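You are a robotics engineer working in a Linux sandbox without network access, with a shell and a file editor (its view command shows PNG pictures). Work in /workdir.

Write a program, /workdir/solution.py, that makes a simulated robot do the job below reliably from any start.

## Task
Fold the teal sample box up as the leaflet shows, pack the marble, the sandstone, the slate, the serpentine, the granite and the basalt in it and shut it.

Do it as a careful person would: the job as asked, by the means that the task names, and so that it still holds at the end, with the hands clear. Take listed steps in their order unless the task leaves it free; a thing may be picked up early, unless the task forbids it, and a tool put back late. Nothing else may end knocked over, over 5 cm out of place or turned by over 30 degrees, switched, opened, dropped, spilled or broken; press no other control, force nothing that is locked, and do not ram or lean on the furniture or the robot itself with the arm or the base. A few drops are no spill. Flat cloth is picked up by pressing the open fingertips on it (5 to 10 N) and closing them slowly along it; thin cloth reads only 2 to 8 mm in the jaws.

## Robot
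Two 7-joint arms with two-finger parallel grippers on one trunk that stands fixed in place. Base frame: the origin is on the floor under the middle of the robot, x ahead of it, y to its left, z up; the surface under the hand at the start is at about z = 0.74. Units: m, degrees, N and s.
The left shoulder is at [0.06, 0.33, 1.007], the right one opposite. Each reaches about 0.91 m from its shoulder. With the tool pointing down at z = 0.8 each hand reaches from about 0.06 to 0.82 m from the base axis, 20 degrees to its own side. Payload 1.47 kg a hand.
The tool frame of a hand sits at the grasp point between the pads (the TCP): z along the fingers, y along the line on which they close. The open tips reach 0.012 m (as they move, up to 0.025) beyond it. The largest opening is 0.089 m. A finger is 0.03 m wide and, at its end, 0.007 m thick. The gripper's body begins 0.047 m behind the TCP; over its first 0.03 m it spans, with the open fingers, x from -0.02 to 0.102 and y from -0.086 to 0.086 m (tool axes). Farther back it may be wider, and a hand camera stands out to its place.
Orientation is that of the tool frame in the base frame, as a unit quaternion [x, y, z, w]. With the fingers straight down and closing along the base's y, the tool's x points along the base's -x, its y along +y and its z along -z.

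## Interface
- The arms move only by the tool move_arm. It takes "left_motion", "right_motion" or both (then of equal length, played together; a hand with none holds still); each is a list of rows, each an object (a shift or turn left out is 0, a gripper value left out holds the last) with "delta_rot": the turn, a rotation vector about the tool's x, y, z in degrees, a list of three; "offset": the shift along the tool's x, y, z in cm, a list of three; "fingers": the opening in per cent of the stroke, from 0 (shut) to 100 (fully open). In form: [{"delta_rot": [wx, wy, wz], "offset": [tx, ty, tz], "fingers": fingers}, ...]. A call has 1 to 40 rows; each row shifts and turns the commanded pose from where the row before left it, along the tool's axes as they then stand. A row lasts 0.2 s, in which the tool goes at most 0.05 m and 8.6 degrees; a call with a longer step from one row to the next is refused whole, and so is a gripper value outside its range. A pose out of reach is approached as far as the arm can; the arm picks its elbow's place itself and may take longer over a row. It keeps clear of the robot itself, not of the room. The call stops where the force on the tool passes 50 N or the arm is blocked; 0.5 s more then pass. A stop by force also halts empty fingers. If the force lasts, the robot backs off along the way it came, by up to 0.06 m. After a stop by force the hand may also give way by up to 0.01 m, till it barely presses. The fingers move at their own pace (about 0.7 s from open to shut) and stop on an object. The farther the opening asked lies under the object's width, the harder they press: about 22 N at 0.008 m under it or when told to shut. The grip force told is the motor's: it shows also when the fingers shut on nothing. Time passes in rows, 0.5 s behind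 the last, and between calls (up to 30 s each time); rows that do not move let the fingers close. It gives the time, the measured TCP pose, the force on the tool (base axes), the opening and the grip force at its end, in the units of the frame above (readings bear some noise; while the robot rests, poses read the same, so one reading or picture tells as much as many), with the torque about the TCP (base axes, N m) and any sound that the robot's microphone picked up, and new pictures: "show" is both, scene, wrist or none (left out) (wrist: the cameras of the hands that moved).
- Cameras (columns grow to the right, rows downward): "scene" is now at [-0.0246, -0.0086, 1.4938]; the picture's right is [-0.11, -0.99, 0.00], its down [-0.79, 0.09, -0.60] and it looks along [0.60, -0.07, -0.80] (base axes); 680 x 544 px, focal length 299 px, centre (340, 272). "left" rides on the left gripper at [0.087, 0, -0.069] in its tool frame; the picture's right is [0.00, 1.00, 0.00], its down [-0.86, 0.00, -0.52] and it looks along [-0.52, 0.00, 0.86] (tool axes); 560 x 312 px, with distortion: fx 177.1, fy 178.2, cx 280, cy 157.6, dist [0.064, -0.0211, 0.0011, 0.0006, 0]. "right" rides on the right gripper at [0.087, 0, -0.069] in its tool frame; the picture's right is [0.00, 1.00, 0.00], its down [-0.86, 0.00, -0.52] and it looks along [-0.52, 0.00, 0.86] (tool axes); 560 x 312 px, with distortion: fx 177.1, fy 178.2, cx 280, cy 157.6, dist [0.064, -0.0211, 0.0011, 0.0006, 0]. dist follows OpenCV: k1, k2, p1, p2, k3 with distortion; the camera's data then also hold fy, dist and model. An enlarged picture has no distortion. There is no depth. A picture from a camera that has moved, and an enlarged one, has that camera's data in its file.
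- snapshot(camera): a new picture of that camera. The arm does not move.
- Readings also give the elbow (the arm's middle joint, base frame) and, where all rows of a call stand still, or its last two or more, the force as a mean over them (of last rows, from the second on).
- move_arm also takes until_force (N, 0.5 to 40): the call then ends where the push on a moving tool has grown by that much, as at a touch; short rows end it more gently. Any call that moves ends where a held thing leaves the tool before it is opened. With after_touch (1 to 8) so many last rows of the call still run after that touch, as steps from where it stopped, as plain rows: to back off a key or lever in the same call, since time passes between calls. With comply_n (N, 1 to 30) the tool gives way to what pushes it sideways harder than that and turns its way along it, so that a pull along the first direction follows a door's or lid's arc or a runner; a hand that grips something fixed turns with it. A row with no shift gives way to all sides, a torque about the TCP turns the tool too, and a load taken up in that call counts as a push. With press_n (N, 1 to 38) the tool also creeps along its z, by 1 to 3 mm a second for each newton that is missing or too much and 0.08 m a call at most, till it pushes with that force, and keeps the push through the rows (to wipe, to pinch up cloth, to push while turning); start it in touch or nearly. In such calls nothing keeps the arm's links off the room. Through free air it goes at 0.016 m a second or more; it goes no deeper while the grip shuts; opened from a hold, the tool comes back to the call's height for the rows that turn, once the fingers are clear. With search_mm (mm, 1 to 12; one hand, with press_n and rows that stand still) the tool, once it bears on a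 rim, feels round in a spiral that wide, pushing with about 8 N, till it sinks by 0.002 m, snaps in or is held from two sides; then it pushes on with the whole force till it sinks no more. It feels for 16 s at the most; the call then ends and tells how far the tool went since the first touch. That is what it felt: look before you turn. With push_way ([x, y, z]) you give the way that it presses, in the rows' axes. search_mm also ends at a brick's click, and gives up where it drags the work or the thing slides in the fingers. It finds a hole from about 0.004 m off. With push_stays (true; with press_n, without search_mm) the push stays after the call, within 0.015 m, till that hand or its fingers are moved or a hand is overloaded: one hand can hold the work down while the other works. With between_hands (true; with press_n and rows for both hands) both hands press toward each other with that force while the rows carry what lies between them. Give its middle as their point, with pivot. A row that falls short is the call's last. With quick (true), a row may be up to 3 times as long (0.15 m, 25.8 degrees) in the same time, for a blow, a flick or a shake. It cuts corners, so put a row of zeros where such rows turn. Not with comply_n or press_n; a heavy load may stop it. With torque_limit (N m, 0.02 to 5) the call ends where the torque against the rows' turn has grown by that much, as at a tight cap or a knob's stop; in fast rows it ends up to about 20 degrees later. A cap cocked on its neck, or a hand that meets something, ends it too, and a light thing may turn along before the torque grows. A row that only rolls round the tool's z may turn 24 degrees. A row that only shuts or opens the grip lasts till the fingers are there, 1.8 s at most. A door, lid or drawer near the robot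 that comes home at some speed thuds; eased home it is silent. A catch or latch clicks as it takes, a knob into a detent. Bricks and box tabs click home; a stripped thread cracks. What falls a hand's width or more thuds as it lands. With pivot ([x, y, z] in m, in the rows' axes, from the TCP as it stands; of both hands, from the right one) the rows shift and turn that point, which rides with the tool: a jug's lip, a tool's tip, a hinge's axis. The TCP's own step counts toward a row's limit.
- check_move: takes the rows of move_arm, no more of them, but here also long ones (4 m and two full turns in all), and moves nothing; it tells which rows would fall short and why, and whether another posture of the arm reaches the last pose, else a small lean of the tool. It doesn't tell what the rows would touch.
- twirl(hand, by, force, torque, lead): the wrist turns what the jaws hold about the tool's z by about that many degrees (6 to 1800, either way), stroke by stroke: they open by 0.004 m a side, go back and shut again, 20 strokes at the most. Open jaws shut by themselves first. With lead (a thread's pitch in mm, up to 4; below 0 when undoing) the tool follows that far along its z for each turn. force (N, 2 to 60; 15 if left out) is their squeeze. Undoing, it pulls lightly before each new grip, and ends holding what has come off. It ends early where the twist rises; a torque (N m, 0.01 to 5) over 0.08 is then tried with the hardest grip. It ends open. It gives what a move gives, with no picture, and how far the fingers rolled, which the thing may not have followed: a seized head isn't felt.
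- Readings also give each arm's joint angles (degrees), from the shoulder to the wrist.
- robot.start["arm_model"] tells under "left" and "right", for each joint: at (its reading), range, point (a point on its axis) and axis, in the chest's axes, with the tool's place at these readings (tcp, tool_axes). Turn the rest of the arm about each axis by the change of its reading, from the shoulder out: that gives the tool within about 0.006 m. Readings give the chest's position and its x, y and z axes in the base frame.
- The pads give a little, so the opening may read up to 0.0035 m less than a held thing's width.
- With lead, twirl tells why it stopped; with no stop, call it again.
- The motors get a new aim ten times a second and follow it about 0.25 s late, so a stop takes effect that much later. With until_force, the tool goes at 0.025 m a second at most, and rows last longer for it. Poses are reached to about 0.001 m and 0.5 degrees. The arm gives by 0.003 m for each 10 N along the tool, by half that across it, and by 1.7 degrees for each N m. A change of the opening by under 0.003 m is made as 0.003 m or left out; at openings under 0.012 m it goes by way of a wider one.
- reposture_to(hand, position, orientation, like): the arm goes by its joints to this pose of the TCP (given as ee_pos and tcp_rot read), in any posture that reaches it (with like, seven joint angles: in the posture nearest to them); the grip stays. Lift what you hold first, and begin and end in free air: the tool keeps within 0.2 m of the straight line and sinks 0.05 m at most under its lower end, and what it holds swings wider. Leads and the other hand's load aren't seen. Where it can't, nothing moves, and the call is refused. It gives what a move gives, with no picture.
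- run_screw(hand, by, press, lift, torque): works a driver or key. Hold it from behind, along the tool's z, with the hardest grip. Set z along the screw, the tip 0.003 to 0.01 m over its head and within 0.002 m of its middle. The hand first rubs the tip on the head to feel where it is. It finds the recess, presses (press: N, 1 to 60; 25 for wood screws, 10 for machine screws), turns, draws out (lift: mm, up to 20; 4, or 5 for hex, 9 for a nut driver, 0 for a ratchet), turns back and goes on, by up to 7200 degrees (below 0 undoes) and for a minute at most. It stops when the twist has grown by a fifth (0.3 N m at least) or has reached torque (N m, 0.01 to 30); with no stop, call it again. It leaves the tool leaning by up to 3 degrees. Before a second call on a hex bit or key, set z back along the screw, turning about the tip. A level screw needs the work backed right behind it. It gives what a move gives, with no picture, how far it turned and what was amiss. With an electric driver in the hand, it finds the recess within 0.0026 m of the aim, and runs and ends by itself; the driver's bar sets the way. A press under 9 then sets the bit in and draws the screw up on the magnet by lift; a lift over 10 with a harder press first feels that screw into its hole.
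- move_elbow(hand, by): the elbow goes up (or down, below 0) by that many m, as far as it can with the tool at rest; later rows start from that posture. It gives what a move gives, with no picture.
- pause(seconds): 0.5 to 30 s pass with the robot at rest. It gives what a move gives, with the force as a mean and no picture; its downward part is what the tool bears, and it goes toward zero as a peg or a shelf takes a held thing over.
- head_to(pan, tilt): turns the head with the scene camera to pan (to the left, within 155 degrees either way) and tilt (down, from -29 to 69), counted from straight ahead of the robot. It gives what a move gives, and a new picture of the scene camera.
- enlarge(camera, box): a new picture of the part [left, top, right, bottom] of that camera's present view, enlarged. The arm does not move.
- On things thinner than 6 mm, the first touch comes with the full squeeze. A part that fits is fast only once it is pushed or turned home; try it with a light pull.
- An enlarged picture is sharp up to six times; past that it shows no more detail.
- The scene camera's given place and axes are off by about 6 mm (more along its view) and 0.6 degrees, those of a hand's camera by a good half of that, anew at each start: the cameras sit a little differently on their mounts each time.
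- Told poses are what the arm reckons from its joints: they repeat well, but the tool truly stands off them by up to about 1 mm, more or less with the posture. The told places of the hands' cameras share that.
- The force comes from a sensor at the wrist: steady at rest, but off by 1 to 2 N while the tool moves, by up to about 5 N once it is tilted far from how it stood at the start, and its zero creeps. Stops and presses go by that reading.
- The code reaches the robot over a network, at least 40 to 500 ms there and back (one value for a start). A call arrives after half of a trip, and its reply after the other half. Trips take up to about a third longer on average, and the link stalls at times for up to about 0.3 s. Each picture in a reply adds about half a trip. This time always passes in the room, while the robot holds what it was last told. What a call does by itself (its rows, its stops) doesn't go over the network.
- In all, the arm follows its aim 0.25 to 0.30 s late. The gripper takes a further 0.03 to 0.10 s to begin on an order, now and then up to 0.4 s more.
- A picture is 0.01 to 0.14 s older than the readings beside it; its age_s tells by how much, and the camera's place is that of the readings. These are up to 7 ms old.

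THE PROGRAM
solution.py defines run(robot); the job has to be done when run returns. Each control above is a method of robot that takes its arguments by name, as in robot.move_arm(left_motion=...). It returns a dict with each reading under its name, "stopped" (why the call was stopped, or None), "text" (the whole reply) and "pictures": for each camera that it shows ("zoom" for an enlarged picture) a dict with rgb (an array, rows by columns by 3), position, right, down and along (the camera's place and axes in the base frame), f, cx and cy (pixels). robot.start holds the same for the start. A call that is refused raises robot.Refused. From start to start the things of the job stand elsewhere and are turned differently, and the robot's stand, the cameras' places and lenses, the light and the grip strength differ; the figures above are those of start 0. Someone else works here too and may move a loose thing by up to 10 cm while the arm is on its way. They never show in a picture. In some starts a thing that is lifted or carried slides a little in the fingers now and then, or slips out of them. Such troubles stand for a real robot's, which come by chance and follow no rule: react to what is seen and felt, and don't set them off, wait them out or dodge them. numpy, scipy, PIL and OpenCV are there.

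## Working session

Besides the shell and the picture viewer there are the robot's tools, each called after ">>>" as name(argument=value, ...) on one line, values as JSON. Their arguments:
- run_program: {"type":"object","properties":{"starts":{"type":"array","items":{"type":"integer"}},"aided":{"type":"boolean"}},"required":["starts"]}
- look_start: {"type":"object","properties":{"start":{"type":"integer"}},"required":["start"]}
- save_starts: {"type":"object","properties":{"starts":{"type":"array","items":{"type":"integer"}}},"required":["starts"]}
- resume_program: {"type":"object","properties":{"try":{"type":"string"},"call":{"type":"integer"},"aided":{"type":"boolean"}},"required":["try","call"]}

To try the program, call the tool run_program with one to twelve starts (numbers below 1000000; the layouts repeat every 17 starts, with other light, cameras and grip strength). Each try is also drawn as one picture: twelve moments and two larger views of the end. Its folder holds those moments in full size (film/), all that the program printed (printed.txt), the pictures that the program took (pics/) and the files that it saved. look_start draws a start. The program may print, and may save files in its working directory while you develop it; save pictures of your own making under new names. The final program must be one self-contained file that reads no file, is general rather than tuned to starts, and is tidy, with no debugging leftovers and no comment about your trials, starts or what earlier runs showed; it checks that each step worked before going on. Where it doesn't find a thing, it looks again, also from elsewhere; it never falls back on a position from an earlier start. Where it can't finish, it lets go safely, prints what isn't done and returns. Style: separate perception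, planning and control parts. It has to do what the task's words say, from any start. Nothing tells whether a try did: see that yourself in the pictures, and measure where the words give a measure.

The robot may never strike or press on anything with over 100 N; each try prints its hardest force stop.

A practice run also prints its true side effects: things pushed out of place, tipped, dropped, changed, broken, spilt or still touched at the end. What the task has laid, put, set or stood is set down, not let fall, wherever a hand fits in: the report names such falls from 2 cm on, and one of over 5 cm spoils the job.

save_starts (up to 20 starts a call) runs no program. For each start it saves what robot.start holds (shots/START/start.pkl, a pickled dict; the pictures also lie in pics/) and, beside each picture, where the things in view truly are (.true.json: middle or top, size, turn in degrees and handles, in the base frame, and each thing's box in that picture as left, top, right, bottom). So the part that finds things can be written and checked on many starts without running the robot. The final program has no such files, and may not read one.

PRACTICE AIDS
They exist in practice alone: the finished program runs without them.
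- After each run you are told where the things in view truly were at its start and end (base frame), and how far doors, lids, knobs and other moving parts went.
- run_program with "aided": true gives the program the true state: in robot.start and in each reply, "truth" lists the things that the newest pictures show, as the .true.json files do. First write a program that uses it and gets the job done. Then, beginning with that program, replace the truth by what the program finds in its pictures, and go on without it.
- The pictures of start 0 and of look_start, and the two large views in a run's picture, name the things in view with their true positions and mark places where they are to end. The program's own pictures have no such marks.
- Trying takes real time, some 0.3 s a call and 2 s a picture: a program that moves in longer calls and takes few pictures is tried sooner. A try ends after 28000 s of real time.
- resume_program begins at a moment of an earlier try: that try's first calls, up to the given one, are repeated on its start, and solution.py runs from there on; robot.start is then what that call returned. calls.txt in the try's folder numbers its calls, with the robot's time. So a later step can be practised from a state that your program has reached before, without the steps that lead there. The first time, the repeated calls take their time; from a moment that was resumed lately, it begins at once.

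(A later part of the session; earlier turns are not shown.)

```bash
cd /workdir; cat src/f_job.py
```

```text
# ======================================================================================================================
# The job
# ======================================================================================================================


class Job:
    """Each step begins and ends with the hands parked and a look at the box, and is repeated till it has worked."""

    def __init__(self, robot):
        self.arms, self.eyes = Arms(robot), Eyes(robot)
        self.box = self.table = self.lid_place = None
        self.loose, self.packed, self.scene_before = {}, {}, {}
        self.goal = "finding the box and the stones"
        self.level = TABLE_Z + 200

    def do(self):
        self.survey()
        for s in (RIGHT, LEFT):
            ears = {f"{HAND[s]} {end} ear": (-13, -35, 5) for end in END.values()}
            self.achieve_fold([HAND[s] + " side"], 84, 80, self.fold_side, s, also=ears)
        for s in (LEFT, RIGHT):
            self.achieve_fold([HAND[s] + " front ear"], 93, 84, self.fold_ear, s, FRONT)
        self.achieve_fold(["front wall"], 25, 19, self.crease_front_wall)
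        self.achieve("locking the front wall", self.front_wall_is_locked, self.roll_front_wall,
                     {"front wall": (89.5, 10, 95), "wall top": (85.5, 0, 95), "inner wall": (93.5, 0, 110)})
        for s in (LEFT, RIGHT):
            self.achieve_fold([HAND[s] + " back ear"], 93, 84, self.fold_ear, s, BACK)
        self.clear_the_lid()
        self.achieve_fold(["back wall"], 39, 27, self.crease_back_wall)
        self.pack_stones()
        self.lid_place = closing_place(self.box, self.table)
        self.achieve_fold(["left wing", "right wing"], 56, 42, self.fold_wings, also={"back wall": (45, 25, 70)})
        self.achieve_fold(["tuck flap"], 65, 50, self.fold_tuck_flap, also={"back wall": (45, 25, 70)})
        self.lower_wings()
        self.achieve("shutting the lid", self.lid_is_shut, self.shut_lid,
                     {"back wall": (89.8, 80, 92), "lid": (89.5, 30, 96), "tuck flap": (90.5, 50, 100),
                      "left wing": (88, 40, 95), "right wing": (88, 40, 95)})

    def give_up(self, trouble):
        """Lets go, takes the hands away and tells what is not done."""
        with suppress(Trouble):
            self.arms.back_out()
            self.arms.park(self.level)
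        missing = [name for name in STONES if name not in self.packed]
        print(f"Not done: {self.goal} ({trouble}). Not packed: {', '.join(missing) or 'none'}. The box is not shut.")

    # ---- Trying and checking -----------------------------------------------------------------------------------------

    def achieve(self, goal, reached, act, folds, tries=4):
        """Acts till the goal is reached. Folds gives, for the panels that it moves, the fold expected and its range."""
        for attempt in range(tries):
            self.goal = goal
            if reached():
                return
            self.level = self.box.corners()[:, 2].max() + 30
            expected = self.box.but(folds={name: fold[0] for name, fold in folds.items()})
            guesses = [expected, self.box]
            try:
                act(attempt)
            except Trouble as trouble:
                print(f"While {goal}: {trouble}")
                self.arms.back_out()
                guesses.reverse()
            self.goal = goal
            self.level = max(self.level, expected.corners()[:, 2].max() + 30, self.box.origin[2] + 100)
            self.arms.park(self.level)
            self.look([guess.but(self.box.origin, self.box.yaw) for guess in guesses],
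                      {name: fold[1:] for name, fold in folds.items()})
            self.look_for_stones()
        if not reached():
            raise Trouble(f"{tries} tries failed")

    def achieve_fold(self, names, expected, least, act, *arguments, also=None):
        def reached():
            return all(self.box.folds[name] > least for name in names)

        self.achieve("folding the " + " and the ".join(names), reached, lambda attempt: act(attempt, *arguments),
                     dict.fromkeys(names, (expected, -30, expected + 25)) | (also or {}))

    def achieve_place(self, goal, place):
        def reached():
            return np.linalg.norm(self.box.origin - place.origin) < 15 and abs(self.box.yaw - place.yaw) < 4

        self.achieve(goal, reached, lambda _: self.slide_box(place), {})

    def look(self, guesses, moved):
        self.box = self.eyes.look_at(guesses, moved)
        if self.box.gape() < HALF_OPEN:
            self.arms.approach({RIGHT: lid_view_pose(self.box, RIGHT)}, self.level)
            self.box = self.eyes.look_at_lid(RIGHT, self.box)
            self.arms.park(self.level)

    def look_for_stones(self):
        names = [name for name in STONES if name not in self.packed]
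        if names:
            self.loose.update(self.eyes.find_stones(names, self.table, self.box))

    def approach(self, poses):
        """Brings the hands to just short of the box and makes sure that it still stands where it did."""
        self.arms.approach(poses, max(self.level, self.box.origin[2] + 100))
        self.check_box()

    def check_box(self):
        if self.eyes.box_has_moved(self.box):
            raise Trouble("the box has moved")

    def known_stones(self, leaving_out=None):
        return ([stone for name, stone in self.loose.items() if name != leaving_out]
                + [stone.put_in(self.box) for stone in self.packed.values()])

    def obstacles(self, leaving_out=None):
        return np.vstack([self.table.leaflet_points(), stone_points(self.known_stones(leaving_out))])

    def survey(self):
        """Finds the blank, learns the cameras' mounts on it, and finds the table and the stones."""
        for s in HAND:
            self.arms.reposture(s)
        for _ in range(3):
            box = self.eyes.find_blank()
            views = [self.eyes.last_look]
            for s in HAND:
                for pose in calibration_poses(box, s):
                    self.arms.move(s, [pose])
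                    views.append(self.eyes.snapshot(HAND[s]))
                if s == RIGHT:
                    height = self.feel_table(box)
                self.arms.park(self.level)
            if not self.eyes.box_has_moved(box):
                break
        else:
            raise Trouble("the box keeps moving")
        self.box, self.eyes.mounts = calibrate(box.but([*box.origin[:2], height]), views, 0.1)
        self.table = TableMap(self.eyes.snapshot("scene"), self.box)
        self.look([self.box], {})
        self.look_for_stones()

    def feel_table(self, box):
        """The table's height, from a light touch on the flat blank's floor."""
        self.arms.move(RIGHT, [tip_pose(box, (0, 0, w), leaning(0)) for w in (120, 25)])
        if not self.arms.move(RIGHT, [tip_pose(box, (0, 0, -15), leaning(0))], 2, until_force=3):
            raise Trouble("the finger did not reach the box")
        return box.origin[2] + self.arms.tip(RIGHT, box)[2] - CARD + 0.4

    # ---- Holding and moving the box ----------------------------------------------------------------------------------

    def grip_sides(self, hands, u, w, lean, other=None):
        """Grips the side walls of these hands, and tells their poses. The other hand may come along to a pose."""
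        grips = {s: side_grip(self.box, s, u, w, lean) for s in hands}
        self.make_room([grip[1] for grip in grips.values()])
        self.approach({s: grip[0] for s, grip in grips.items()} | (other or {}))
        self.arms.descend({s: [grip[1]] for s, grip in grips.items()})
        self.arms.pinch({s: grip[2] for s, grip in grips.items()}, 6)
        return {s: grip[2][-1] for s, grip in grips.items()}

    def let_go(self, hands):
        self.arms.move_together({s: [self.arms.aim[s]._replace(opening=18)] * 3 for s in hands})
        self.arms.trail = []

    def slide_box(self, place):
        box, grips = self.box, self.grip_sides(HAND, 0, 32, 0)
        self.arms.move_together({s: slide_path(box, place, grip) for s, grip in grips.items()}, 12, 3, holding=True)
        self.box = box.but(place.origin, place.yaw)
        self.let_go(HAND)

    def draw_near(self):
        self.achieve_place("bringing the back of the box within reach", place_within_reach(self.box, self.table))

    def set_straight(self):
        """Brings the box to where its lid can be worked, unless the lid is already over its sides."""
        if self.box.gape() > HALF_OPEN:
            self.achieve_place("setting the box straight", self.lid_place)

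    # ---- Folding -----------------------------------------------------------------------------------------------------

    def fold_side(self, attempt, s):
        """One hand holds the floor down; the other lifts the side by its edge and bends it far over."""
        arms, box = self.arms, self.box
        u = side_place(box, s, self.obstacles())
        self.make_room([side_finger(box, s, u, SIDE_EDGE + 5, 0)])
        self.approach({-s: floor_hold(box, -s, u, 60), s: side_finger(box, s, u, SIDE_EDGE + 5, 60)})
        arms.descend({-s: [floor_hold(box, -s, u, 9)], s: [side_finger(box, s, u, SIDE_EDGE + 5, 9)]})
        arms.bear(-s, 22, -UP)
        relieved = arms.aim[-s]._replace(place=arms.aim[-s].place + arms.force(-s) * (0.5, 0.5, 0))
        arms.press(-s, 22, -UP, [between(arms.aim[-s], relieved, min(1, k / 5)) for k in range(1, 8)], push_stays=True)
        arms.move(s, [side_finger(box, s, u, SIDE_EDGE + 5, 4)], 4)
        if not arms.move(s, [side_finger(box, s, u, SIDE_EDGE + 5, -5)], 2, until_force=3):
            raise Trouble("the finger did not reach the table")
        table = arms.tip(s, box)[2]
        shift = self.lift_edge(s, u, table) if box.folds[HAND[s] + " side"] < 45 else 0
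        up, over, back = side_strokes(box, s, u, SIDE_HINGE + shift, table, 155 + 3 * attempt)
        arms.move(s, up, 6)
        arms.move(s, over, 4)
        arms.wait(5 + 2 * attempt)
        arms.move(s, back, 8)
        arms.trail = []
        arms.rise(-s, box.origin[2] + 100)

    def lift_edge(self, s, u, table):
        """Carries the cut edge up by friction, twice, so that the side stays off the table. Tells the blank's shift."""
        arms, box = self.arms, self.box
        inward, edge, lifts = -s * box.axes[:, 1], SIDE_EDGE, 0
        for newtons in (13, 13, 16, 16, 16):
            arms.move(s, [side_finger(box, s, u, SIDE_EDGE + v, table + w) for v, w in ((5, 4), (2, 0))], 3)
            arms.bear(s, newtons, inward, 7)
            felt = s * arms.tip(s, box, -FINGER_HALF)[1]
            standing = felt < edge - 6
            if not standing:
                edge, arms.aim[s] = felt, side_finger(box, s, u, felt, table)
                arms.press(s, newtons, inward, edge_arc(box, s, u, edge, table))
                lifts += arms.force(s) @ inward < -4
            arms.aim[s] = arms.aim[s]._replace(place=arms.aim[s].place + 4 * inward)
            arms.move(s, [side_finger(box, s, u, SIDE_EDGE + 8, arms.tip(s, box)[2])], 5)
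            arms.resync(s)
            if standing or lifts == 2:
                break
        return edge + 1 - SIDE_EDGE

    def fold_ear(self, attempt, s, end):
        if end == BACK:
            self.draw_near()
        down, sweep, squeeze, away = ear_strokes(self.box, s, end, 18 - 2 * attempt)
        self.make_room(down + sweep)
        self.grip_sides([-s], 0, 22, 0, {s: down[0]})
        self.arms.descend({s: down[1:]})
        self.arms.move(s, sweep, 5)
        self.arms.move(s, squeeze, 3)
        self.arms.wait(2.5 + attempt)
        self.arms.move(s, away, 10)
        self.let_go([-s])

    def pitch(self, end, top, seconds):
        """Creases a wall against the table by tipping the box over it."""
        s, path = plan_pitch(self.box, end, top, self.obstacles())
        self.grip_sides([s], *PITCH_GRIP[end])
        self.arms.move(s, path, 20, 5, holding=True)
        self.arms.wait(seconds)
        self.arms.move(s, path[::-1], 20, 5, holding=True)
        self.let_go([s])

    def crease_front_wall(self, attempt):
        self.pitch(FRONT, 56 + 4 * attempt, 0.5 + attempt)

    def crease_back_wall(self, attempt):
        self.draw_near()
        self.pitch(BACK, 95, 3 + 2 * attempt)

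    def roll_front_wall(self, _):
        """One hand rolls the flap over the ears while the other holds the box; that one then seats the tabs."""
        arms, box = self.arms, self.box
        s = min(HAND, key=lambda hand: max(strain(hand, pose) for stroke in roll_strokes(box, hand) for pose in stroke))
        down, up, over, low = roll_strokes(box, s)
        self.make_room(down)
        self.grip_sides([-s], 38, 18, 0, {s: down[0]})
        arms.descend({s: down[1:]})
        arms.move(s, up, 8)
        arms.move(s, over, 4)
        arms.move(s, low, 3)
        arms.bear(s, 22, -UP)
        self.let_go([-s])
        arms.rise(-s, box.origin[2] + 85)
        for _ in range(3):
            self.seat_tabs(-s)
            if arms.clicks >= TABS:
                break
        arms.rise(s, box.origin[2] + 100)

    def front_wall_is_locked(self):
        return self.arms.clicks > 0 and self.box.folds["front wall"] > 85

    def seat_tabs(self, s):
        """Squeezes the doubled front wall at its foot and presses on its top, so that the tabs click home."""
        arms = self.arms
        down, squeeze, rock, off, onto = pinch_strokes(self.box, s)
        arms.move(s, down[:1])
        arms.descend({s: down[1:]})
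        arms.move(s, squeeze, 3)
        arms.move(s, rock, 3, 2)
        if arms.gap(s) > 12.5:
            arms.move(s, rock, 3, 2)
        arms.move(s, off, 3)
        arms.move(s, onto, 20)
        for newtons, rows in ((8, 6), (24, 14)):
            arms.bear(s, newtons, -UP, rows)
        arms.rise(s, self.box.origin[2] + 85)
        arms.trail = []

    # ---- Packing -----------------------------------------------------------------------------------------------------

    def pack_stones(self):
        """Packs the stones in their order. One that cannot be got at waits till the others are out of its way."""
        def achieve_packing(name):
            self.achieve(f"packing the {name}", lambda: name in self.packed, lambda _: self.pack(name), {}, 5)

        for name in STONES:
            with suppress(Trouble):
                achieve_packing(name)
        for name in STONES:
            achieve_packing(name)

    def clear_the_lid(self):
        """Sets aside the stones that the raised lid would keep the hands from."""
        lid = card_points(self.box.but(folds={"back wall": 40}))
        for name, slot in zip(STONES, itertools.chain(*SLOT_GROUPS)):
            def reachable():
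                return name not in self.loose or best_grip(self.loose[name], HAND, [slot.across], [0], lid).effort < 0.9

            self.achieve(f"setting the {name} aside", reachable, lambda _: self.set_aside(name), {})

    def make_room(self, poses):
        """Sets aside the stones that lie where a hand has to go."""
        for name, stone in list(self.loose.items()):
            if min(clearance([pose], pose.opening, stone_points([stone])) for pose in poses) < 2:
                self.set_aside(name)
                self.arms.park(self.level)

    def set_aside(self, name):
        stone, points = self.loose[name], np.vstack([self.obstacles(name), card_points(self.box)])
        grip = best_grip(stone, HAND, (ENDS, SIDES), (0, 20, 35), points)
        self.transfer(name, grip, free_spot(stone, grip.hand, self.box, self.table, self.known_stones(name)), 0, points)

    def pack(self, name):
        if name not in self.loose:
            self.search_for(name)
        if name in self.packed:
            return
        stone, points = self.loose[name], np.vstack([self.obstacles(name), card_points(self.box)])
        plan = plan_packing(stone, self.box, free_slots(stone.size, list(self.packed.values())), points)
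        if plan:
            self.transfer(name, *plan, points)
        else:
            self.set_aside(name)

    def note(self, name, stone):
        """Keeps in mind where a stone lies: packed in the box, or loose."""
        if self.arms.clicks and fits_in(stone.seen_from(self.box)):
            self.packed[name] = stone.seen_from(self.box)
        else:
            self.loose[name] = stone

    def search_for(self, name):
        """Looks with the hands' cameras where the scene has changed, and where the box hides the table."""
        points = np.vstack([self.obstacles(), card_points(self.box)])
        now = self.eyes.snapshot("scene")
        changed = changed_places(self.scene_before.get(name, now), now, self.table)
        hidden = [self.box.point(u, v, 0) for u, v in ((-25, 0), (190, -170), (190, 170), (330, 0))]
        for place in changed + hidden:
            found = peering_pose(place, points)
            if found:
                s, pose = found
                self.arms.approach({s: pose}, self.level)
                stone = spot_stray(self.eyes.snapshot(HAND[s]), place, self.table, self.box, self.known_stones())
                self.arms.park(self.level)
                if stone:
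                    self.note(name, stone)
                    return
        raise Trouble("it is not to be seen")

    def transfer(self, name, grip, goal, slide, points):
        """Picks the stone up, sets it down at the goal, and notes how it lies there."""
        self.scene_before[name] = self.eyes.snapshot("scene")
        self.pick_up(self.loose.pop(name), grip)
        self.set_down(goal, grip, slide, points)
        placed = self.eyes.check_stone(grip.hand, goal)
        if placed is None:
            raise Trouble("it does not lie where it was put")
        self.note(name, placed)

    def pick_up(self, stone, grip):
        arms, s = self.arms, grip.hand
        arms.approach({s: stone_pose(stone, grip, stone.size[2] + 25)}, self.level)
        stone = self.eyes.check_stone(s, stone)
        if stone is None:
            raise Trouble("it is no longer where it was seen")
        arms.descend({s: [stone_pose(stone, grip, w) for w in (stone.size[2] + 12, 6)]})
        arms.open(s, grip.width - 12)
        self.check_grip(s, grip.width)

    def set_down(self, goal, grip, slide, points):
        """Carries the held stone over the goal, lowers it till it touches, and lets go."""
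        arms, s = self.arms, grip.hand

        def over_goal(w, back=0):
            pose = stone_pose(goal, grip, w, grip.width - 12)
            return pose._replace(place=pose.place + back * self.box.axes[:, 0])

        path = carry_path(s, arms.aim[s], over_goal(6, slide), self.box, grip.width, goal.size[1 - grip.across], points)
        arms.move(s, path[:1], 20, holding=True)
        arms.move(s, path[1:], 35, holding=True)
        self.check_box()
        self.check_grip(s, grip.width)
        if arms.move(s, [over_goal(14, slide)], 5, holding=True, until_force=6):
            if arms.pose(s).place[2] > over_goal(20).place[2]:
                raise Trouble("it came down on something")
        else:
            if slide:
                arms.move(s, [over_goal(9, slide), over_goal(9)], 3, holding=True)
            arms.move(s, [over_goal(2)], 2, holding=True, until_force=4)
        arms.open(s, grip.width + 3.5)
        arms.trail = []
        arms.move(s, [raised(arms.aim[s], 25)], 10)
        arms.move(s, [stone_pose(goal, grip, goal.size[2] + 38)], 20)

    def check_grip(self, s, width):
        if self.arms.gap(s) < width - 5:
            self.arms.open(s, width + 9)
            self.arms.trail = []
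        if abs(self.arms.gap(s) - width) > 5:
            raise Trouble("the stone is not in the fingers")

    # ---- Shutting ----------------------------------------------------------------------------------------------------

    def crease_flaps(self, strokes, seconds):
        """Raises the lid by its flaps, grips them and bends them over."""
        down, up, grip, fold, away = by_stroke(strokes)
        self.approach({s: path[0] for s, path in down.items()})
        self.arms.descend(down)
        self.arms.move_together(up, 12)
        self.arms.pinch(grip, 10)
        self.arms.move_together(fold)
        self.arms.wait(seconds)
        self.arms.move_together(away)

    def fold_wings(self, attempt):
        self.set_straight()
        self.crease_flaps({s: wing_strokes(self.box, s, 100) for s in HAND}, 3 + 2 * attempt)

    def fold_tuck_flap(self, attempt):
        self.set_straight()
        self.crease_flaps({RIGHT: tuck_strokes(self.box, RIGHT, 118)}, 3 + 2 * attempt)

    def lower_wings(self):
        def reached():
            """The wings are in, and the tuck flap is either in or still has room to swing in."""
            return self.box.gape() < 35 and (self.box.gape() > FLAP_ROOM or self.box.folds["tuck flap"] > 80)

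        self.achieve("lowering the wings into the box", reached, self.guide_wings, {
            "back wall": (90, 30, 92), "lid": (62, 0, 90), "left wing": (87, 40, 95), "right wing": (87, 40, 95)}, 6)

    def guide_wings(self, _):
        """Both hands lower the lid with its wings held in between the side walls, and wait for its crease to set."""
        self.set_straight()
        down, up, forward, away = by_stroke({s: guide_strokes(self.box, s) for s in HAND})
        self.approach({s: path[0] for s, path in down.items()})
        self.arms.descend(down)
        self.arms.move_together(up, 12)
        self.arms.move_together(forward, 8)
        self.arms.wait(20)
        self.arms.move_together(away, 8)

    def shut_lid(self, _):
        """One hand backs the box while the other tucks the flap in and presses the lid down."""
        self.lower_wings()
        arms, stop = self.arms, backstop(self.box, LEFT)
        down, press = shut_strokes(self.box, RIGHT)
        self.approach({LEFT: stop[0]})
        arms.descend({LEFT: stop[1:2]})
        arms.move(LEFT, stop[2:], 5)
        arms.approach({RIGHT: down[0]}, self.level)
        arms.descend({RIGHT: down[1:]})
        arms.move(RIGHT, press, 4, 4)
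        arms.wait(2)
        arms.rise(RIGHT, self.level)
        arms.move(LEFT, stop[1::-1], 20)

    def lid_is_shut(self):
        return self.box.gape() < 4 and self.eyes.flaps_are_in(self.box)


def run(robot):
    job = Job(robot)
    try:
        job.do()
    except Trouble as trouble:
        job.give_up(trouble)
```

```bash
cd /workdir; cat src/d_plan.py
```

```text
# ======================================================================================================================
# Planning
# ======================================================================================================================

Pose = namedtuple("Pose", "place axes opening")
Grip = namedtuple("Grip", "effort hand across sense lean width opening")
Slot = namedtuple("Slot", "origin yaw across slide")

ENDS, SIDES = 0, 1
FULL_GAP, FINGER_HALF, FINGER_BACK = 88.8, 15.5, 13.5
SHOULDER, WRIST_BACK, WRIST_OFFSET, ARM_SPAN = np.array([60.0, 330.0, 1007.0]), 247.0, 76.0, 641.0

# The camera, the housing opposite it and the wrist: the lowest and the highest x, |y| and z in the tool's frame.
HAND_BLOCKS = [(30, 0, -101, 106, 25, -66), (-57, 0, -123, -20, 35, -83), (-50, 0, -260, 50, 50, -123)]

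# The outer four slots are filled with the fingers at the stone's ends, then the middle two with them at its sides.
# The last stone is lowered farther back and slid forward, as there is no room for a finger in front of its slot.
SLOT_GROUPS = ([Slot((u, v, CARD), 90, ENDS, 0) for u in (26, -23) for v in (61, -61)],
               [Slot((-19, 0, CARD), 90, SIDES, 0)], [Slot((29, 0, CARD), 90, SIDES, 9)])

# The room in the box that the tuck flap and the wings leave free: its lowest and its highest u, v and w.
ROOM = np.array([(-50, -101, 0), (59, 101, 48)])

# Where a side is held to tip the box over either end: u, w and the hand's lean.
PITCH_GRIP = {FRONT: (0, 18, -20), BACK: (30, 36, 55)}

# The gapes under which the lid hangs over the box, and over which the tuck flap can swing in past the front wall.
HALF_OPEN, FLAP_ROOM = 70, 20


def tip_depth(gap):
    """How far the fingertips reach beyond the TCP at this opening."""
    return np.sqrt(55 ** 2 - (gap / 2 - 9) ** 2) - 29.3


def tool_axes(fingers, camera):
    """The tool's axes, from the way that the fingers point and the side that the camera is on."""
    z = unit(fingers)
    x = unit(camera - (z @ camera) * z)
    return np.column_stack([x, np.cross(z, x), z])


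def outward(s, tilt=0):
    """Closing along u, with the camera, and by the tilt the wrist, toward side s."""
    return tool_axes((0, -s * sin(tilt), -cos(tilt)), (0, s, 0))


def leaning(lean):
    """Closing along v, with the camera toward the lid and the wrist leaning toward the front."""
    return tool_axes((sin(lean), 0, -cos(lean)), (1, 0, 0))


def tip_pose(frame, point, axes, gap=0, opening=None, x=0):
    """The pose that has the middle between the fingertips, or their edge at x, at a point of the frame."""
    axes = frame.axes @ axes
    return Pose(frame.point(*point) - axes @ (x, 0, tip_depth(gap)), axes, gap if opening is None else opening)


def raised(pose, height):
    return pose._replace(place=pose.place + height * UP)


def lifted(pose, level):
    """The pose raised till the fingertips are not under that level."""
    return raised(pose, max(0, level - pose.place[2] - tip_depth(0) * pose.axes[2, 2]))


def park_pose(s):
    return Pose(np.array([360.0, s * 470.0, 1000.0]), leaning(0), 0)


def between(first, second, share):
    twist = Rotation.from_matrix(first.axes.T @ second.axes).as_rotvec()
    return Pose(first.place + share * (second.place - first.place),
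                first.axes @ Rotation.from_rotvec(share * twist).as_matrix(), second.opening)


def by_stroke(strokes):
    """From each hand's strokes, the hands' paths for each stroke."""
    return [dict(zip(strokes, paths)) for paths in zip(*strokes.values())]


def strain(s, pose):
    """How near the pose lies to the arm's limits, which are at 1."""
    camera, fingers = pose.axes[:, 0], pose.axes[:, 2]
    arm = pose.place - WRIST_BACK * fingers - SHOULDER * (1, s, 1)
    across = arm - (arm @ fingers) * fingers
    span = np.hypot(np.linalg.norm(across) - WRIST_OFFSET, arm @ fingers)
    roll = np.degrees(np.arccos(np.clip(min(unit(across) @ camera, 0.9 * camera[0]), -1, 1)))
    return max(1 - (ARM_SPAN - span) / 90, (roll - 100) / 70, (300 - span) / 100, 0)


def clearance(poses, gap, points, held=None):
    """The least distance from the points to the hand, and to the stone that it holds, at these poses."""
    half, tip = gap / 2, tip_depth(gap)
    body = max(52, half + 42)
    fingers = [(-FINGER_HALF, half, tip - 40, FINGER_HALF, half + 7, tip),
               (-8, half, tip - 40, 8, half + FINGER_BACK, tip - 8),
               (-FINGER_HALF, 0, tip - 52, FINGER_HALF, half + 20, tip - 40),
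               (-FINGER_HALF, 0, -47, FINGER_HALF, body, tip - 52)]
    blocks = [*fingers, (-20, 0, -150, 30, body, -47), *HAND_BLOCKS]
    if held:
        blocks.append((-held / 2, 0, tip - 14, held / 2, half, tip + 6))
    low, high = np.split(np.array(blocks)[:, None], 2, axis=2)
    least = 100.0
    for pose in poses:
        local = (points - pose.place) @ pose.axes
        local[:, 1] = np.abs(local[:, 1])
        local = local[np.all((local > (-160, -1, -360)) & (local < (210, 190, 130)), axis=1)]
        outside = np.maximum(low - local, local - high)
        distances = np.linalg.norm(np.maximum(outside, 0), axis=2) + np.minimum(outside.max(2), 0)
        least = distances.min(initial=least)
    return least


def awkwardness(s, poses, gap, points, room=10):
    """The strain of the poses, and more for each mm by which the hand has less than that room."""
    return max(strain(s, pose) for pose in poses) + 0.25 * max(0, room - clearance(poses, gap, points))


def card_points(box):
    """Points all over the panels other than the floor."""
    grid = np.mgrid[-176:284:7, -161:162:7].reshape(2, -1).T
    flat = np.vstack([grid, MODEL.points])
    owner = np.r_[MODEL.panel_at(grid), MODEL.owner]
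    flat, owner = flat[owner > 0], owner[owner > 0]
    axes, shifts = (part[owner] for part in box.placements())
    return np.einsum("nij,nj->ni", axes, np.column_stack([flat, np.full(len(flat), CARD / 2)])) + shifts


def stone_points(stones):
    grid = np.mgrid[-0.5:0.5:9j, -0.5:0.5:7j, 0.4:1:2j].reshape(3, -1).T
    return np.vstack([np.zeros((0, 3))] + [stone.origin + (grid * stone.size) @ stone.axes.T for stone in stones])


def floor_corners(box):
    return box.corners(["floor"])


def slide_path(box, place, grip):
    """Takes a hand that holds the box along with it to another place."""
    path = []
    for share in np.linspace(0, 1, 9):
        swing = turn(UP, share * (place.yaw - box.yaw))
        middle = box.origin + share * (place.origin - box.origin)
        path.append(Pose(middle + swing @ (grip.place - box.origin), swing @ grip.axes, grip.opening))
    return path


def calibration_poses(box, s):
    """Three poses out of which a hand's camera sees the whole flat blank, each from another side."""
    middle = Frame(box.point(50, 0, 0), 0)
    return [Pose(middle.point(*place), axes, FULL_GAP) for place, axes in (
        ((-30, s * 70, 240), outward(s)), ((-20, s * 120, 220), tool_axes((0, -s * sin(25), -cos(25)), (1, 0, 0))),
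        ((-90, 0, 240), tool_axes((sin(15), 0, -cos(15)), (0, -s, 0))))]


# ---- Sides and ears --------------------------------------------------------------------------------------------------

def floor_hold(box, s, u, w):
    return tip_pose(box, (u, s * 45, w), outward(s, 12))


def side_finger(box, s, u, v, w):
    """The shut fingers with their narrow face toward the side, their inner edge at v."""
    return tip_pose(box, (u, s * v, w), outward(s), x=-FINGER_HALF)


def side_place(box, s, points):
    """Where along the side the finger has the most room beside the card's edge."""
    return max(range(-50, 51, 10),
               key=lambda u: min(clearance([side_finger(box, s, u, SIDE_EDGE + 5, 0)], 0, points), 10) - abs(u) / 50)


def edge_arc(box, s, u, edge, table):
    """The way of the side's edge as it starts to rise."""
    heights = [0.7, 1.4, 2.1, 2.8, 3.6, 4.6, 6, *np.arange(8, 29, 2.6)]
    return [side_finger(box, s, u, edge - 50 + np.sqrt(50 ** 2 - w * w), table + w) for w in heights]


def side_strokes(box, s, u, hinge, table, top):
    """From under the lifted edge to upright, on to the top angle, and back."""
    def against(angle, radius):
        return side_finger(box, s, u, hinge + radius * cos(angle) + 1.5 * sin(angle),
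                           table + 1.5 + radius * sin(angle) - 1.5 * cos(angle))

    def under(angle):
        return side_finger(box, s, u, hinge + 51 * cos(angle) + 1.5 * sin(angle),
                           table + 1.5 + 48 * (sin(angle) - sin(14)))

    up = [side_finger(box, s, u, hinge + 55, table + 1.5)] + [under(angle) for angle in range(14, 91, 4)]
    over = [against(angle, 40) for angle in np.linspace(100, top, 12)]
    back = [against(angle, 41) for angle in np.linspace(top - 10, 90, 7)] + [side_finger(box, s, u, 140, 42)]
    return up, over, back


def side_grip(box, s, u, w, lean):
    """Over the side wall, astride it, and closing on it."""
    def at(v, rise, gap):
        return tip_pose(box, (u, s * v, w + rise), leaning(lean), gap)

    return at(116, 70 - w, 44), at(116, 0, 44), [at(113.5, 0, 24), at(SIDE_HINGE, 0, 12)] + [at(SIDE_HINGE, 0, 0)] * 2


def ear_strokes(box, s, end, pinch):
    """Down beside the ear, round with it till it lies along the side, pinching the two together, and away."""
    def at(inward, along, gap, w=8, swing=90):
        middle = (EAR_HINGE[end] - end * along, s * (SIDE_HINGE - inward), w) + gap / 2 * np.array(
            [-end * cos(swing), s * sin(swing), 0])
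        return tip_pose(box, middle, turn(UP, end * s * (90 - swing)) @ leaning(0), gap)

    def pushing(angle, w=8):
        swing = np.clip(angle + 10, 10, 90)
        inward = 45 * sin(angle) - 1.5 * cos(angle) - 7 * sin(swing) - FINGER_HALF * cos(swing)
        along = -45 * cos(angle) - 1.5 * sin(angle) + 7 * cos(swing) - FINGER_HALF * sin(swing)
        return at(inward, along, np.interp(angle, (50, 85), (0, 54)), w, swing)

    rest = min(box.folds[f"{HAND[s]} {END[end]} ear"], -13)
    down = [pushing(rest - 14, w) for w in (70, 22)]
    sweep = [pushing(rest - 6, 20)] + [pushing(angle) for angle in np.linspace(rest - 3, 90, 14)]
    sweep += [at(42, -6, 56), at(39, 5, 52), at(35, 14, 42), at(28, 21, 32)]
    squeeze = [at(21, 26, 22.5)] + [at(pinch - 1.5, 30, pinch)] * 2
    away = [at(28, 21, 36), at(39, 5, 54), at(42, -15, 56), at(42, -25, 56), at(42, -25, 56, 85)]
    return down, sweep, squeeze, away


# ---- Front and back wall ---------------------------------------------------------------------------------------------

def pitch_path(box, s, end, top, draw=0):
    """Tips the box, held by a side, up over one end's hinge, so that the table bends that crease.

    On the way up, it is drawn so many mm toward its other end.
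    """
    hinge, grip = box.point(end * WALL_HINGE, 0, CARD / 2), side_grip(box, s, *PITCH_GRIP[end])[2][-1]
    path = []
    for angle in np.linspace(0, top, int(top / 5) + 1):
        tilt = turn(box.axes[:, 1], end * angle)
        shift = min(1, angle / 10) * UP - end * draw * np.interp(angle, (30, top), (0, 1)) * box.axes[:, 0]
        path.append(Pose(hinge + shift + tilt @ (grip.place - hinge), tilt @ grip.axes, grip.opening))
    return path


def plan_pitch(box, end, top, points):
    """The hand that tips the box most easily, drawing it no more than need be, and its path as far as it reaches."""
    options = []
    for s, draw in itertools.product(HAND, range(0, 101, 25)):
        path = pitch_path(box, s, end, top, draw)
        effort = awkwardness(s, path, 0, points)
        options.append((max(effort, 0.9) + draw / 1000, effort, len(options), s, path))
    *_, s, path = min(options)
    return s, list(itertools.takewhile(lambda pose: strain(s, pose) < 0.97, path))


def path_strain(s, path):
    return max(strain(s, pose) for pose in path)


def place_within_reach(box, table):
    """The box drawn toward the robot as far as its back needs, and turned straighter if that is not enough."""
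    def ear_strain(place):
        return max(path_strain(s, ear_strokes(place, s, BACK, 18)[0]) for s in HAND)

    def cost(place):
        return max(ear_strain(place), min(path_strain(s, pitch_path(place, s, BACK, 95)) for s in HAND), 0.6)

    for share in (1, 0.5, 0):
        places = [box.but(box.point(-pull, 0, 0), share * box.yaw) for pull in (0, *range(20, 131, 5))]
        best = min(places[:1] + [place for place in places if table.margin(floor_corners(place)).min() > 12], key=cost)
        if ear_strain(best) < 0.97:
            break
    return best


def roll_strokes(box, s):
    """Down before the front flap, up with it till it stands, and over its top till the inner wall hangs inside."""
    outline = np.array([(7, 0), (-7, 0), (FINGER_BACK, 8), (-FINGER_BACK, 8)])

    def at(u, w):
        return tip_pose(box, (u, s * 30, w), outward(s, 15), x=FINGER_HALF)

    def pushing(angle):
        top = min(90, angle - min(12, angle / 2))
        radius, normal = 30 + 6 * min(1, angle / 90), np.array([-cos(angle), sin(angle)])
        touch = np.array([-WALL_HINGE + 7.5 * sin(top) + radius * sin(angle),
                          52 + 7.5 * cos(top) + radius * cos(angle)])
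        return at(*(touch + normal * (1.5 + np.max(outline @ -normal)) - (2 * np.clip((angle - 50) / 40, 0, 1), 0)))

    rest = min(box.folds["front wall"], 30)
    up = [at(-WALL_HINGE - FINGER_BACK - 107 * cos(angle) - 1.5 * sin(angle), max(107 * sin(angle) - 23, 5))
          for angle in np.linspace(rest, 88, 17)]
    down = [at(-192, 70), at(-192, max(107 * sin(rest) - 23, 5))]
    return down, up, [pushing(angle) for angle in range(5, 161, 5)], [at(-30, 14), at(-24, 7)]


def pinch_strokes(box, s):
    """Astride the doubled front wall, squeezing its foot with a little rocking, off it again and onto its top."""
    def at(u, w, gap, opening=None, lean=0):
        return tip_pose(box, (u, s * 78, w), tool_axes((sin(lean), 0, -cos(lean)), (0, s, 0)), gap, opening)

    down = [at(-51, 80, 52), at(-51, 15, 52), at(-50, 6, 52)]
    squeeze = [at(-52, 6, 36)] * 3 + [at(-55, 6, 24, 22)] * 4 + [at(-58, 6, 18, 0)] * 6 + [at(-59, 6, 16, 0)] * 6
    rock = [at(-59, 7, 16, 0, 5)] * 6 + [at(-59, 7.5, 16, 0, 8)] * 4 + [at(-59, 6, 16, 0)] * 6
    off = [at(-62.5, 7, 12)] * 3 + [at(-62.5, 7, 20)] * 3
    onto = [at(-62.5, 65, 20)] + [at(-60, 65, 0)] * 3 + [at(-60, 57, 0)]
    return down, squeeze, rock, off, onto


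# ---- Stones ----------------------------------------------------------------------------------------------------------

def stone_pose(stone, grip, w, opening=None):
    """The grip on the stone, with the fingertips w above its foot. A leaning hand reaches farther."""
    camera = grip.sense * np.array((0, 1, 0) if grip.across == ENDS else (1, 0, 0))
    tips = w * UP + sin(grip.lean) * (12 * camera + 13 * UP)
    axes = tool_axes(sin(grip.lean) * camera - cos(grip.lean) * UP, camera)
    return tip_pose(stone, tips, axes, grip.width, opening or grip.opening)


def best_grip(stone, hands, ways, leans, points):
    """The easiest grip on the stone with one of these hands, across one of these ways, at one of these leans."""
    def rated(grip):
        poses = [stone_pose(stone, grip, w) for w in (6, 30, 60, 170)]
        effort = awkwardness(grip.hand, poses, grip.opening, points, 4)
        return grip._replace(effort=effort + (grip.width + 16 - grip.opening) / 40 + grip.lean / 100)

    return min(rated(Grip(0, s, across, sense, lean, stone.size[across], stone.size[across] + spare))
               for s, across, sense, lean, spare in itertools.product(hands, ways, (1, -1), leans, (16, 9)))


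def fits_in(stone):
    """Whether a stone, given in the box frame, is inside the box and out of the lid's way."""
    points = stone_points([stone])
    return bool(np.all((points > ROOM[0]) & (points < ROOM[1])))


def free_slots(size, packed):
    """The next slots with room for a stone and the fingers; failing the usual ones, those on top of packed stones."""
    def free(slot):
        stone = Stone(np.add(slot.origin, (slot.slide, 0, 0)), slot.yaw, size)
        pose = stone_pose(stone, Grip(0, LEFT, slot.across, 1, 0, size[slot.across], 0), 6)
        room = clearance([pose], size[slot.across], stone_points(packed), size[1 - slot.across])
        return room > 0.5 and fits_in(stone.but(slot.origin, slot.yaw))

    tops = [Slot(stone.origin + (stone.size[2] + 1) * UP, stone.yaw, ENDS, 0) for stone in packed]
    for group in (*SLOT_GROUPS, tops):
        if any(map(free, group)):
            return list(filter(free, group))
    raise Trouble("there is no room left in the box")


def plan_packing(stone, box, slots, points):
    """The easiest grip and slot for the stone, with how it is to lie there; None if all are too hard."""
    options = []
    for s, slot, half_turn in itertools.product(HAND, slots, (0, 180)):
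        grip = best_grip(stone, [s], [slot.across], [0], points)
        goal = stone.but(slot.origin, slot.yaw + half_turn).put_in(box)
        effort = max(grip.effort, strain(s, stone_pose(goal, grip, 6)))
        crossings = int(s * slot.origin[1] < 0) + int(s * box.local(stone.origin)[1] < 0)
        if effort < 0.95:
            options.append((effort + 0.3 * crossings - slot.origin[0] / 1000, len(options), (grip, goal, slot.slide)))
    return min(options)[2] if options else None


def peering_pose(place, points):
    """The hand and the pose that most easily have the camera look down on a place; None if it is out of reach."""
    options = []
    for s, height, camera in itertools.product(HAND, (110, 170), np.array([(1, 0, 0), (0, 1, 0), (0, -1, 0)])):
        pose = Pose(place + height * UP - 35 * camera, tool_axes(-UP, camera), FULL_GAP)
        effort = awkwardness(s, [pose, raised(pose, 50)], FULL_GAP, points)
        if effort < 1:
            options.append((effort + height / 200, len(options), (s, pose)))
    return min(options)[2] if options else None


def carry_path(s, start, end, box, width, length, points):
    """The lowest way on which the held stone and the hand keep clear, round the lid if need be."""
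    first, last = box.local(start.place), box.local(end.place)
    wide = np.sign(first[1]) * max(250, abs(first[1]))
    headings = [np.degrees(np.arctan2(pose.axes[1, 0], pose.axes[0, 0])) for pose in (start, end)]
    routes = ([], [(last[0], wide)], [(first[0], wide), (last[0], wide)])
    options = []
    for rise, via in itertools.product((30, 64, 90, 130, 170), routes):
        corners = np.array([first[:2], *via, last[:2]])
        run = np.r_[0, np.cumsum(np.linalg.norm(np.diff(corners, axis=0), axis=1))]
        count = int(max(run[-1] / 30, abs(headings[1] - headings[0]) / 8)) + 2
        path = [Pose(box.point(*(np.interp(share * run[-1], run, axis) for axis in corners.T), first[2] + rise),
                     turn(UP, min(1, share / 0.8) * (headings[1] - headings[0])) @ start.axes, start.opening)
                for share in np.linspace(0, 1, count)]
        lack = max(0, 8 - clearance(path, width, points, length))
        options.append((lack + 50 * max(0, max(strain(s, pose) for pose in path) - 1), len(options), path))
        if options[-1][0] == 0:
            break
    return min(options)[2]


def free_spot(stone, s, box, table, others):
    """The place on the table, within the hand's easy reach, where the stone is least in anything's way."""
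    shifts = np.mgrid[-300:301:20, -300:301:20, 0:1].reshape(3, -1).T
    places = np.array([*stone.origin[:2], table.height]) + shifts
    taken = np.vstack([card_points(box), box.origin, stone_points(others)])
    room = np.minimum(KDTree(taken[:, :2]).query(places[:, :2])[0], table.margin(places) + 10)
    crowding = np.maximum(0, 80 - room) + 0.2 * np.maximum(0, 275 - s * box.local(places)[:, 1])
    for index in np.argsort(crowding + np.linalg.norm(shifts, axis=1) / 100):
        if room[index] > 48 and strain(s, Pose(places[index] + 30 * UP, leaning(0), 0)) < 0.3:
            return stone.but(places[index], stone.yaw)
    raise Trouble("there is no free place on the table")


# ---- Lid -------------------------------------------------------------------------------------------------------------

def on_lid(wall, lid, along, off=0):
    """(u, w) of a point of the lid, along it from its hinge and off it to the inside; both slopes from the table."""
    return np.array([WALL_HINGE + WALL * cos(wall) + along * cos(lid) - off * sin(lid),
                     CARD / 2 + WALL * sin(wall) + along * sin(lid) + off * cos(lid)])


def slope(box):
    """The mean slope of the open back wall and lid."""
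    return box.folds["back wall"] + 0.7 * box.folds["lid"]


def wing_strokes(box, s, top):
    """Down behind the wing, up with it till the lid stands, gripping it, folding it in, and letting go."""
    axes = tool_axes((0, -s * sin(20), -cos(20)), (0, -s, 0))
    hinge = on_lid(88, 90, 80)

    def behind(angle, gap, back=0, rise=0):
        u, w = on_lid(angle, angle, 107)
        depth = np.interp(angle, (40, 88), (20, 27))
        return tip_pose(box, (u + 1.5 + back - gap / 2, s * 137, w - depth + rise), axes, gap)

    def holding(angle, gap=3, opening=0, rise=0):
        swing = turn(UP, s * angle)
        tip = (hinge[0], s * WING_HINGE, hinge[1] + rise) + swing @ (0, s * 30, 0)
        return tip_pose(box, tip, swing @ axes, gap, opening)

    down = [behind(slope(box), 64, 14, 50), behind(slope(box), 64, 14)]
    up = [behind(angle, np.interp(angle, (40, 88), (64, 24))) for angle in np.linspace(slope(box), 88, 10)]
    grip = [holding(0, 10, 10)] + [holding(0)] * 3
    fold = [holding(angle) for angle in np.linspace(0, top, 16)]
    away = [holding(angle) for angle in np.linspace(top, 57, 7)] + [holding(57, 3, 22)] * 3 + [holding(57, 22, 22, 85)]
    return down, up, grip, fold, away


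def tuck_strokes(box, s, top):
    """Down behind the tuck flap, up with it, gripping it, folding it in, and letting go."""
    def axes(lean):
        return tool_axes((sin(lean), 0, -cos(lean)), (0, -s, 0))

    def behind(angle, gap, back=0, rise=0):
        u, w = on_lid(angle, angle, 164)
        lean = np.interp(angle, (45, 65), (10, 0))
        tip = (u + 1.5 + back, s * 20, w - np.interp(angle, (45, 65), (15, 20)) + rise)
        return tip_pose(box, tip - gap / 2 * np.array([cos(lean), 0, sin(lean)]), axes(lean), gap)

    def holding(angle, lean, gap=3, opening=0, radius=16):
        u, w = on_lid(angle, angle, LID - 2)
        return tip_pose(box, (u - radius * sin(lean), s * 20, w + radius * cos(lean)), axes(lean), gap, opening)

    down = [behind(slope(box), 80, 20, 45), behind(slope(box), 80, 20)]
    up = [behind(angle, np.interp(angle, (45, 65), (80, 30))) for angle in np.linspace(slope(box), 65, 5)]
    grip = [holding(65, 0, 16, 16, 20), holding(65, 0, 6, 6)] + [holding(65, 0)] * 3
    fold = [holding(65 - 15 * share, (top - 40) * share) for share in np.linspace(0, 1, 14)]
    away = [holding(50, lean) for lean in np.linspace(top - 40, 28, 7)] + [holding(50, 28, 3, 26)] * 3
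    return down, up, grip, fold, away + [holding(50, 28, 26, 26, 100)]


def lid_corner(box, s, point, lean, wing, back=0, arm=28):
    """Open fingers astride the lid's side edge: one behind the lid, the other holding the wing folded so far."""
    tilt = turn((0, -1, 0), lean)
    on_top = np.array([WING_HINGE - arm, -1.5 - back])
    on_wing = np.array([WING_HINGE + arm * cos(wing) + 1.5 * sin(wing), arm * sin(wing) - 1.5 * cos(wing)])
    across = unit(on_wing - on_top)
    out = np.array([across[1], -across[0]])

    def in_box(flat):
        return tilt @ (-flat[1], s * flat[0], 0)

    middle = (point[0], 0, point[1]) + in_box((on_top + on_wing) / 2 + FINGER_HALF * out)
    return tip_pose(box, middle, tool_axes(tilt @ -UP, in_box(out)), np.linalg.norm(on_wing - on_top))


def guide_strokes(box, s):
    """Down behind the lid's corner, up with it, forward with the wing inside the side wall, back a little and off."""
    def behind(angle, back=0, rise=0):
        point = on_lid(angle, angle, LID) + (0, rise - np.interp(angle, (45, 90), (18, 40)))
        return lid_corner(box, s, point, np.interp(angle, (45, 75), (12, 0)), 25, back, 32)

    def guiding(lid, wing, back=0):
        return lid_corner(box, s, on_lid(90, lid, np.interp(lid, (115, 150), (80, 76))), min(lid - 90, 28), wing, back)

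    if box.gape() < HALF_OPEN:
        start = min(180 - box.gape(), 165)
        down, up = [raised(guiding(start - 8, 55, 20), 50), guiding(start - 8, 55, 20)], [guiding(start, 55)]
    else:
        start = 90
        down = [behind(slope(box), 18, 55), behind(slope(box), 18)]
        up = [behind(angle) for angle in np.linspace(slope(box), 90, 10)] + [guiding(90, 40), guiding(90, 55)]
    forward = [guiding(start, wing) for wing in (70, 85, 96)]
    forward += [guiding(lid, np.interp(lid, (135, 145), (96, 94))) for lid in np.linspace(start, 165, 26)]
    away = [guiding(lid, 96) for lid in np.linspace(165, 156, 5)] + [guiding(156, 60)] * 3
    return down, up, forward, away + [guiding(146, 60, 2), guiding(136, 60, 6), guiding(122, 60, 30)]


def backstop(box, s):
    """Shut fingers down behind the back wall, and up to it."""
    axes = tool_axes((0, -s * sin(40), -cos(40)), (1, 0, 0))
    return [tip_pose(box, point, axes) for point in ((105, s * 20, 150), (105, s * 10, 25), (85, s * 10, 25))]


def tongs(box, s, front, back):
    """The open fingertips at two points (u, w) a little to side s of the middle."""
    way = unit(back - front)
    u, w = (front + back) / 2
    return tip_pose(box, (u, s * 10, w), tool_axes((way[1], 0, -way[0]), (0, s, 0)), np.linalg.norm(back - front))


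def shut_strokes(box, s):
    """Astride the lid's front edge, folding the flap under and lowering it behind the front wall, and pressing home."""
    def astride(gape, flap, rise=0):
        on_flap = on_lid(90, 180 - gape, LID + 23 * cos(flap) + 1.5 * sin(flap), 23 * sin(flap) - 1.5 * cos(flap))
        return tongs(box, s, on_flap + (0, rise), on_lid(90, 180 - gape, 90, -1.5) + (0, rise))

    def pressing(gape, gap, lean):
        on_top = on_lid(90, 180 - gape, 90, -1.5)
        return tongs(box, s, on_top - gap * np.array([cos(lean), sin(lean)]), on_top)

    gape, flap = box.gape(), min(box.folds["tuck flap"], 66) - 3
    press = [pressing(*state) for state in ((14, 48, 14), (12, 58, 8), (8, 62, 4), (3, 62, 0), (-0.7, 62, 0))]
    if gape < FLAP_ROOM:
        return [raised(press[-1], 90), raised(press[-1], 8 + 2 * gape)], press[-1:]
    fold = [astride(gape + (26 - gape) * share ** 2, flap + (110 - flap) * share) for share in np.linspace(0.1, 1, 7)]
    fold += [astride(angle, 110) for angle in (23, 20, 17, 15)]
    return [astride(gape, flap, 60), astride(gape, flap, 8)], fold + press


def lid_view_pose(box, s):
    return tip_pose(box, (0, s * 150, 110), outward(s, 35), FULL_GAP)


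def closing_place(box, table):
    """Where on the table both hands can best work the lid, clear of the leaflet."""
    leaflet = table.leaflet_points()

    def cost(place):
        there = Box([*place, box.origin[2]], 0, {"back wall": 38})
        reaches = [(s, wing_strokes(there, s, 90)[0] + guide_strokes(there, s)[0]) for s in HAND]
        reaches.append((RIGHT, tuck_strokes(there, RIGHT, 90)[0]))
        effort = max(awkwardness(s, poses, 80, leaflet, 25) for s, poses in reaches)
        overhang = max(0, 24 - table.margin(floor_corners(there)).min())
        return max(effort, 0.6) + overhang / 20 + np.linalg.norm(np.subtract(place, (480, -30))) / 500

    return box.but([*min(itertools.product(range(460, 541, 10), range(-90, 31, 15)), key=cost), box.origin[2]], 0)
```

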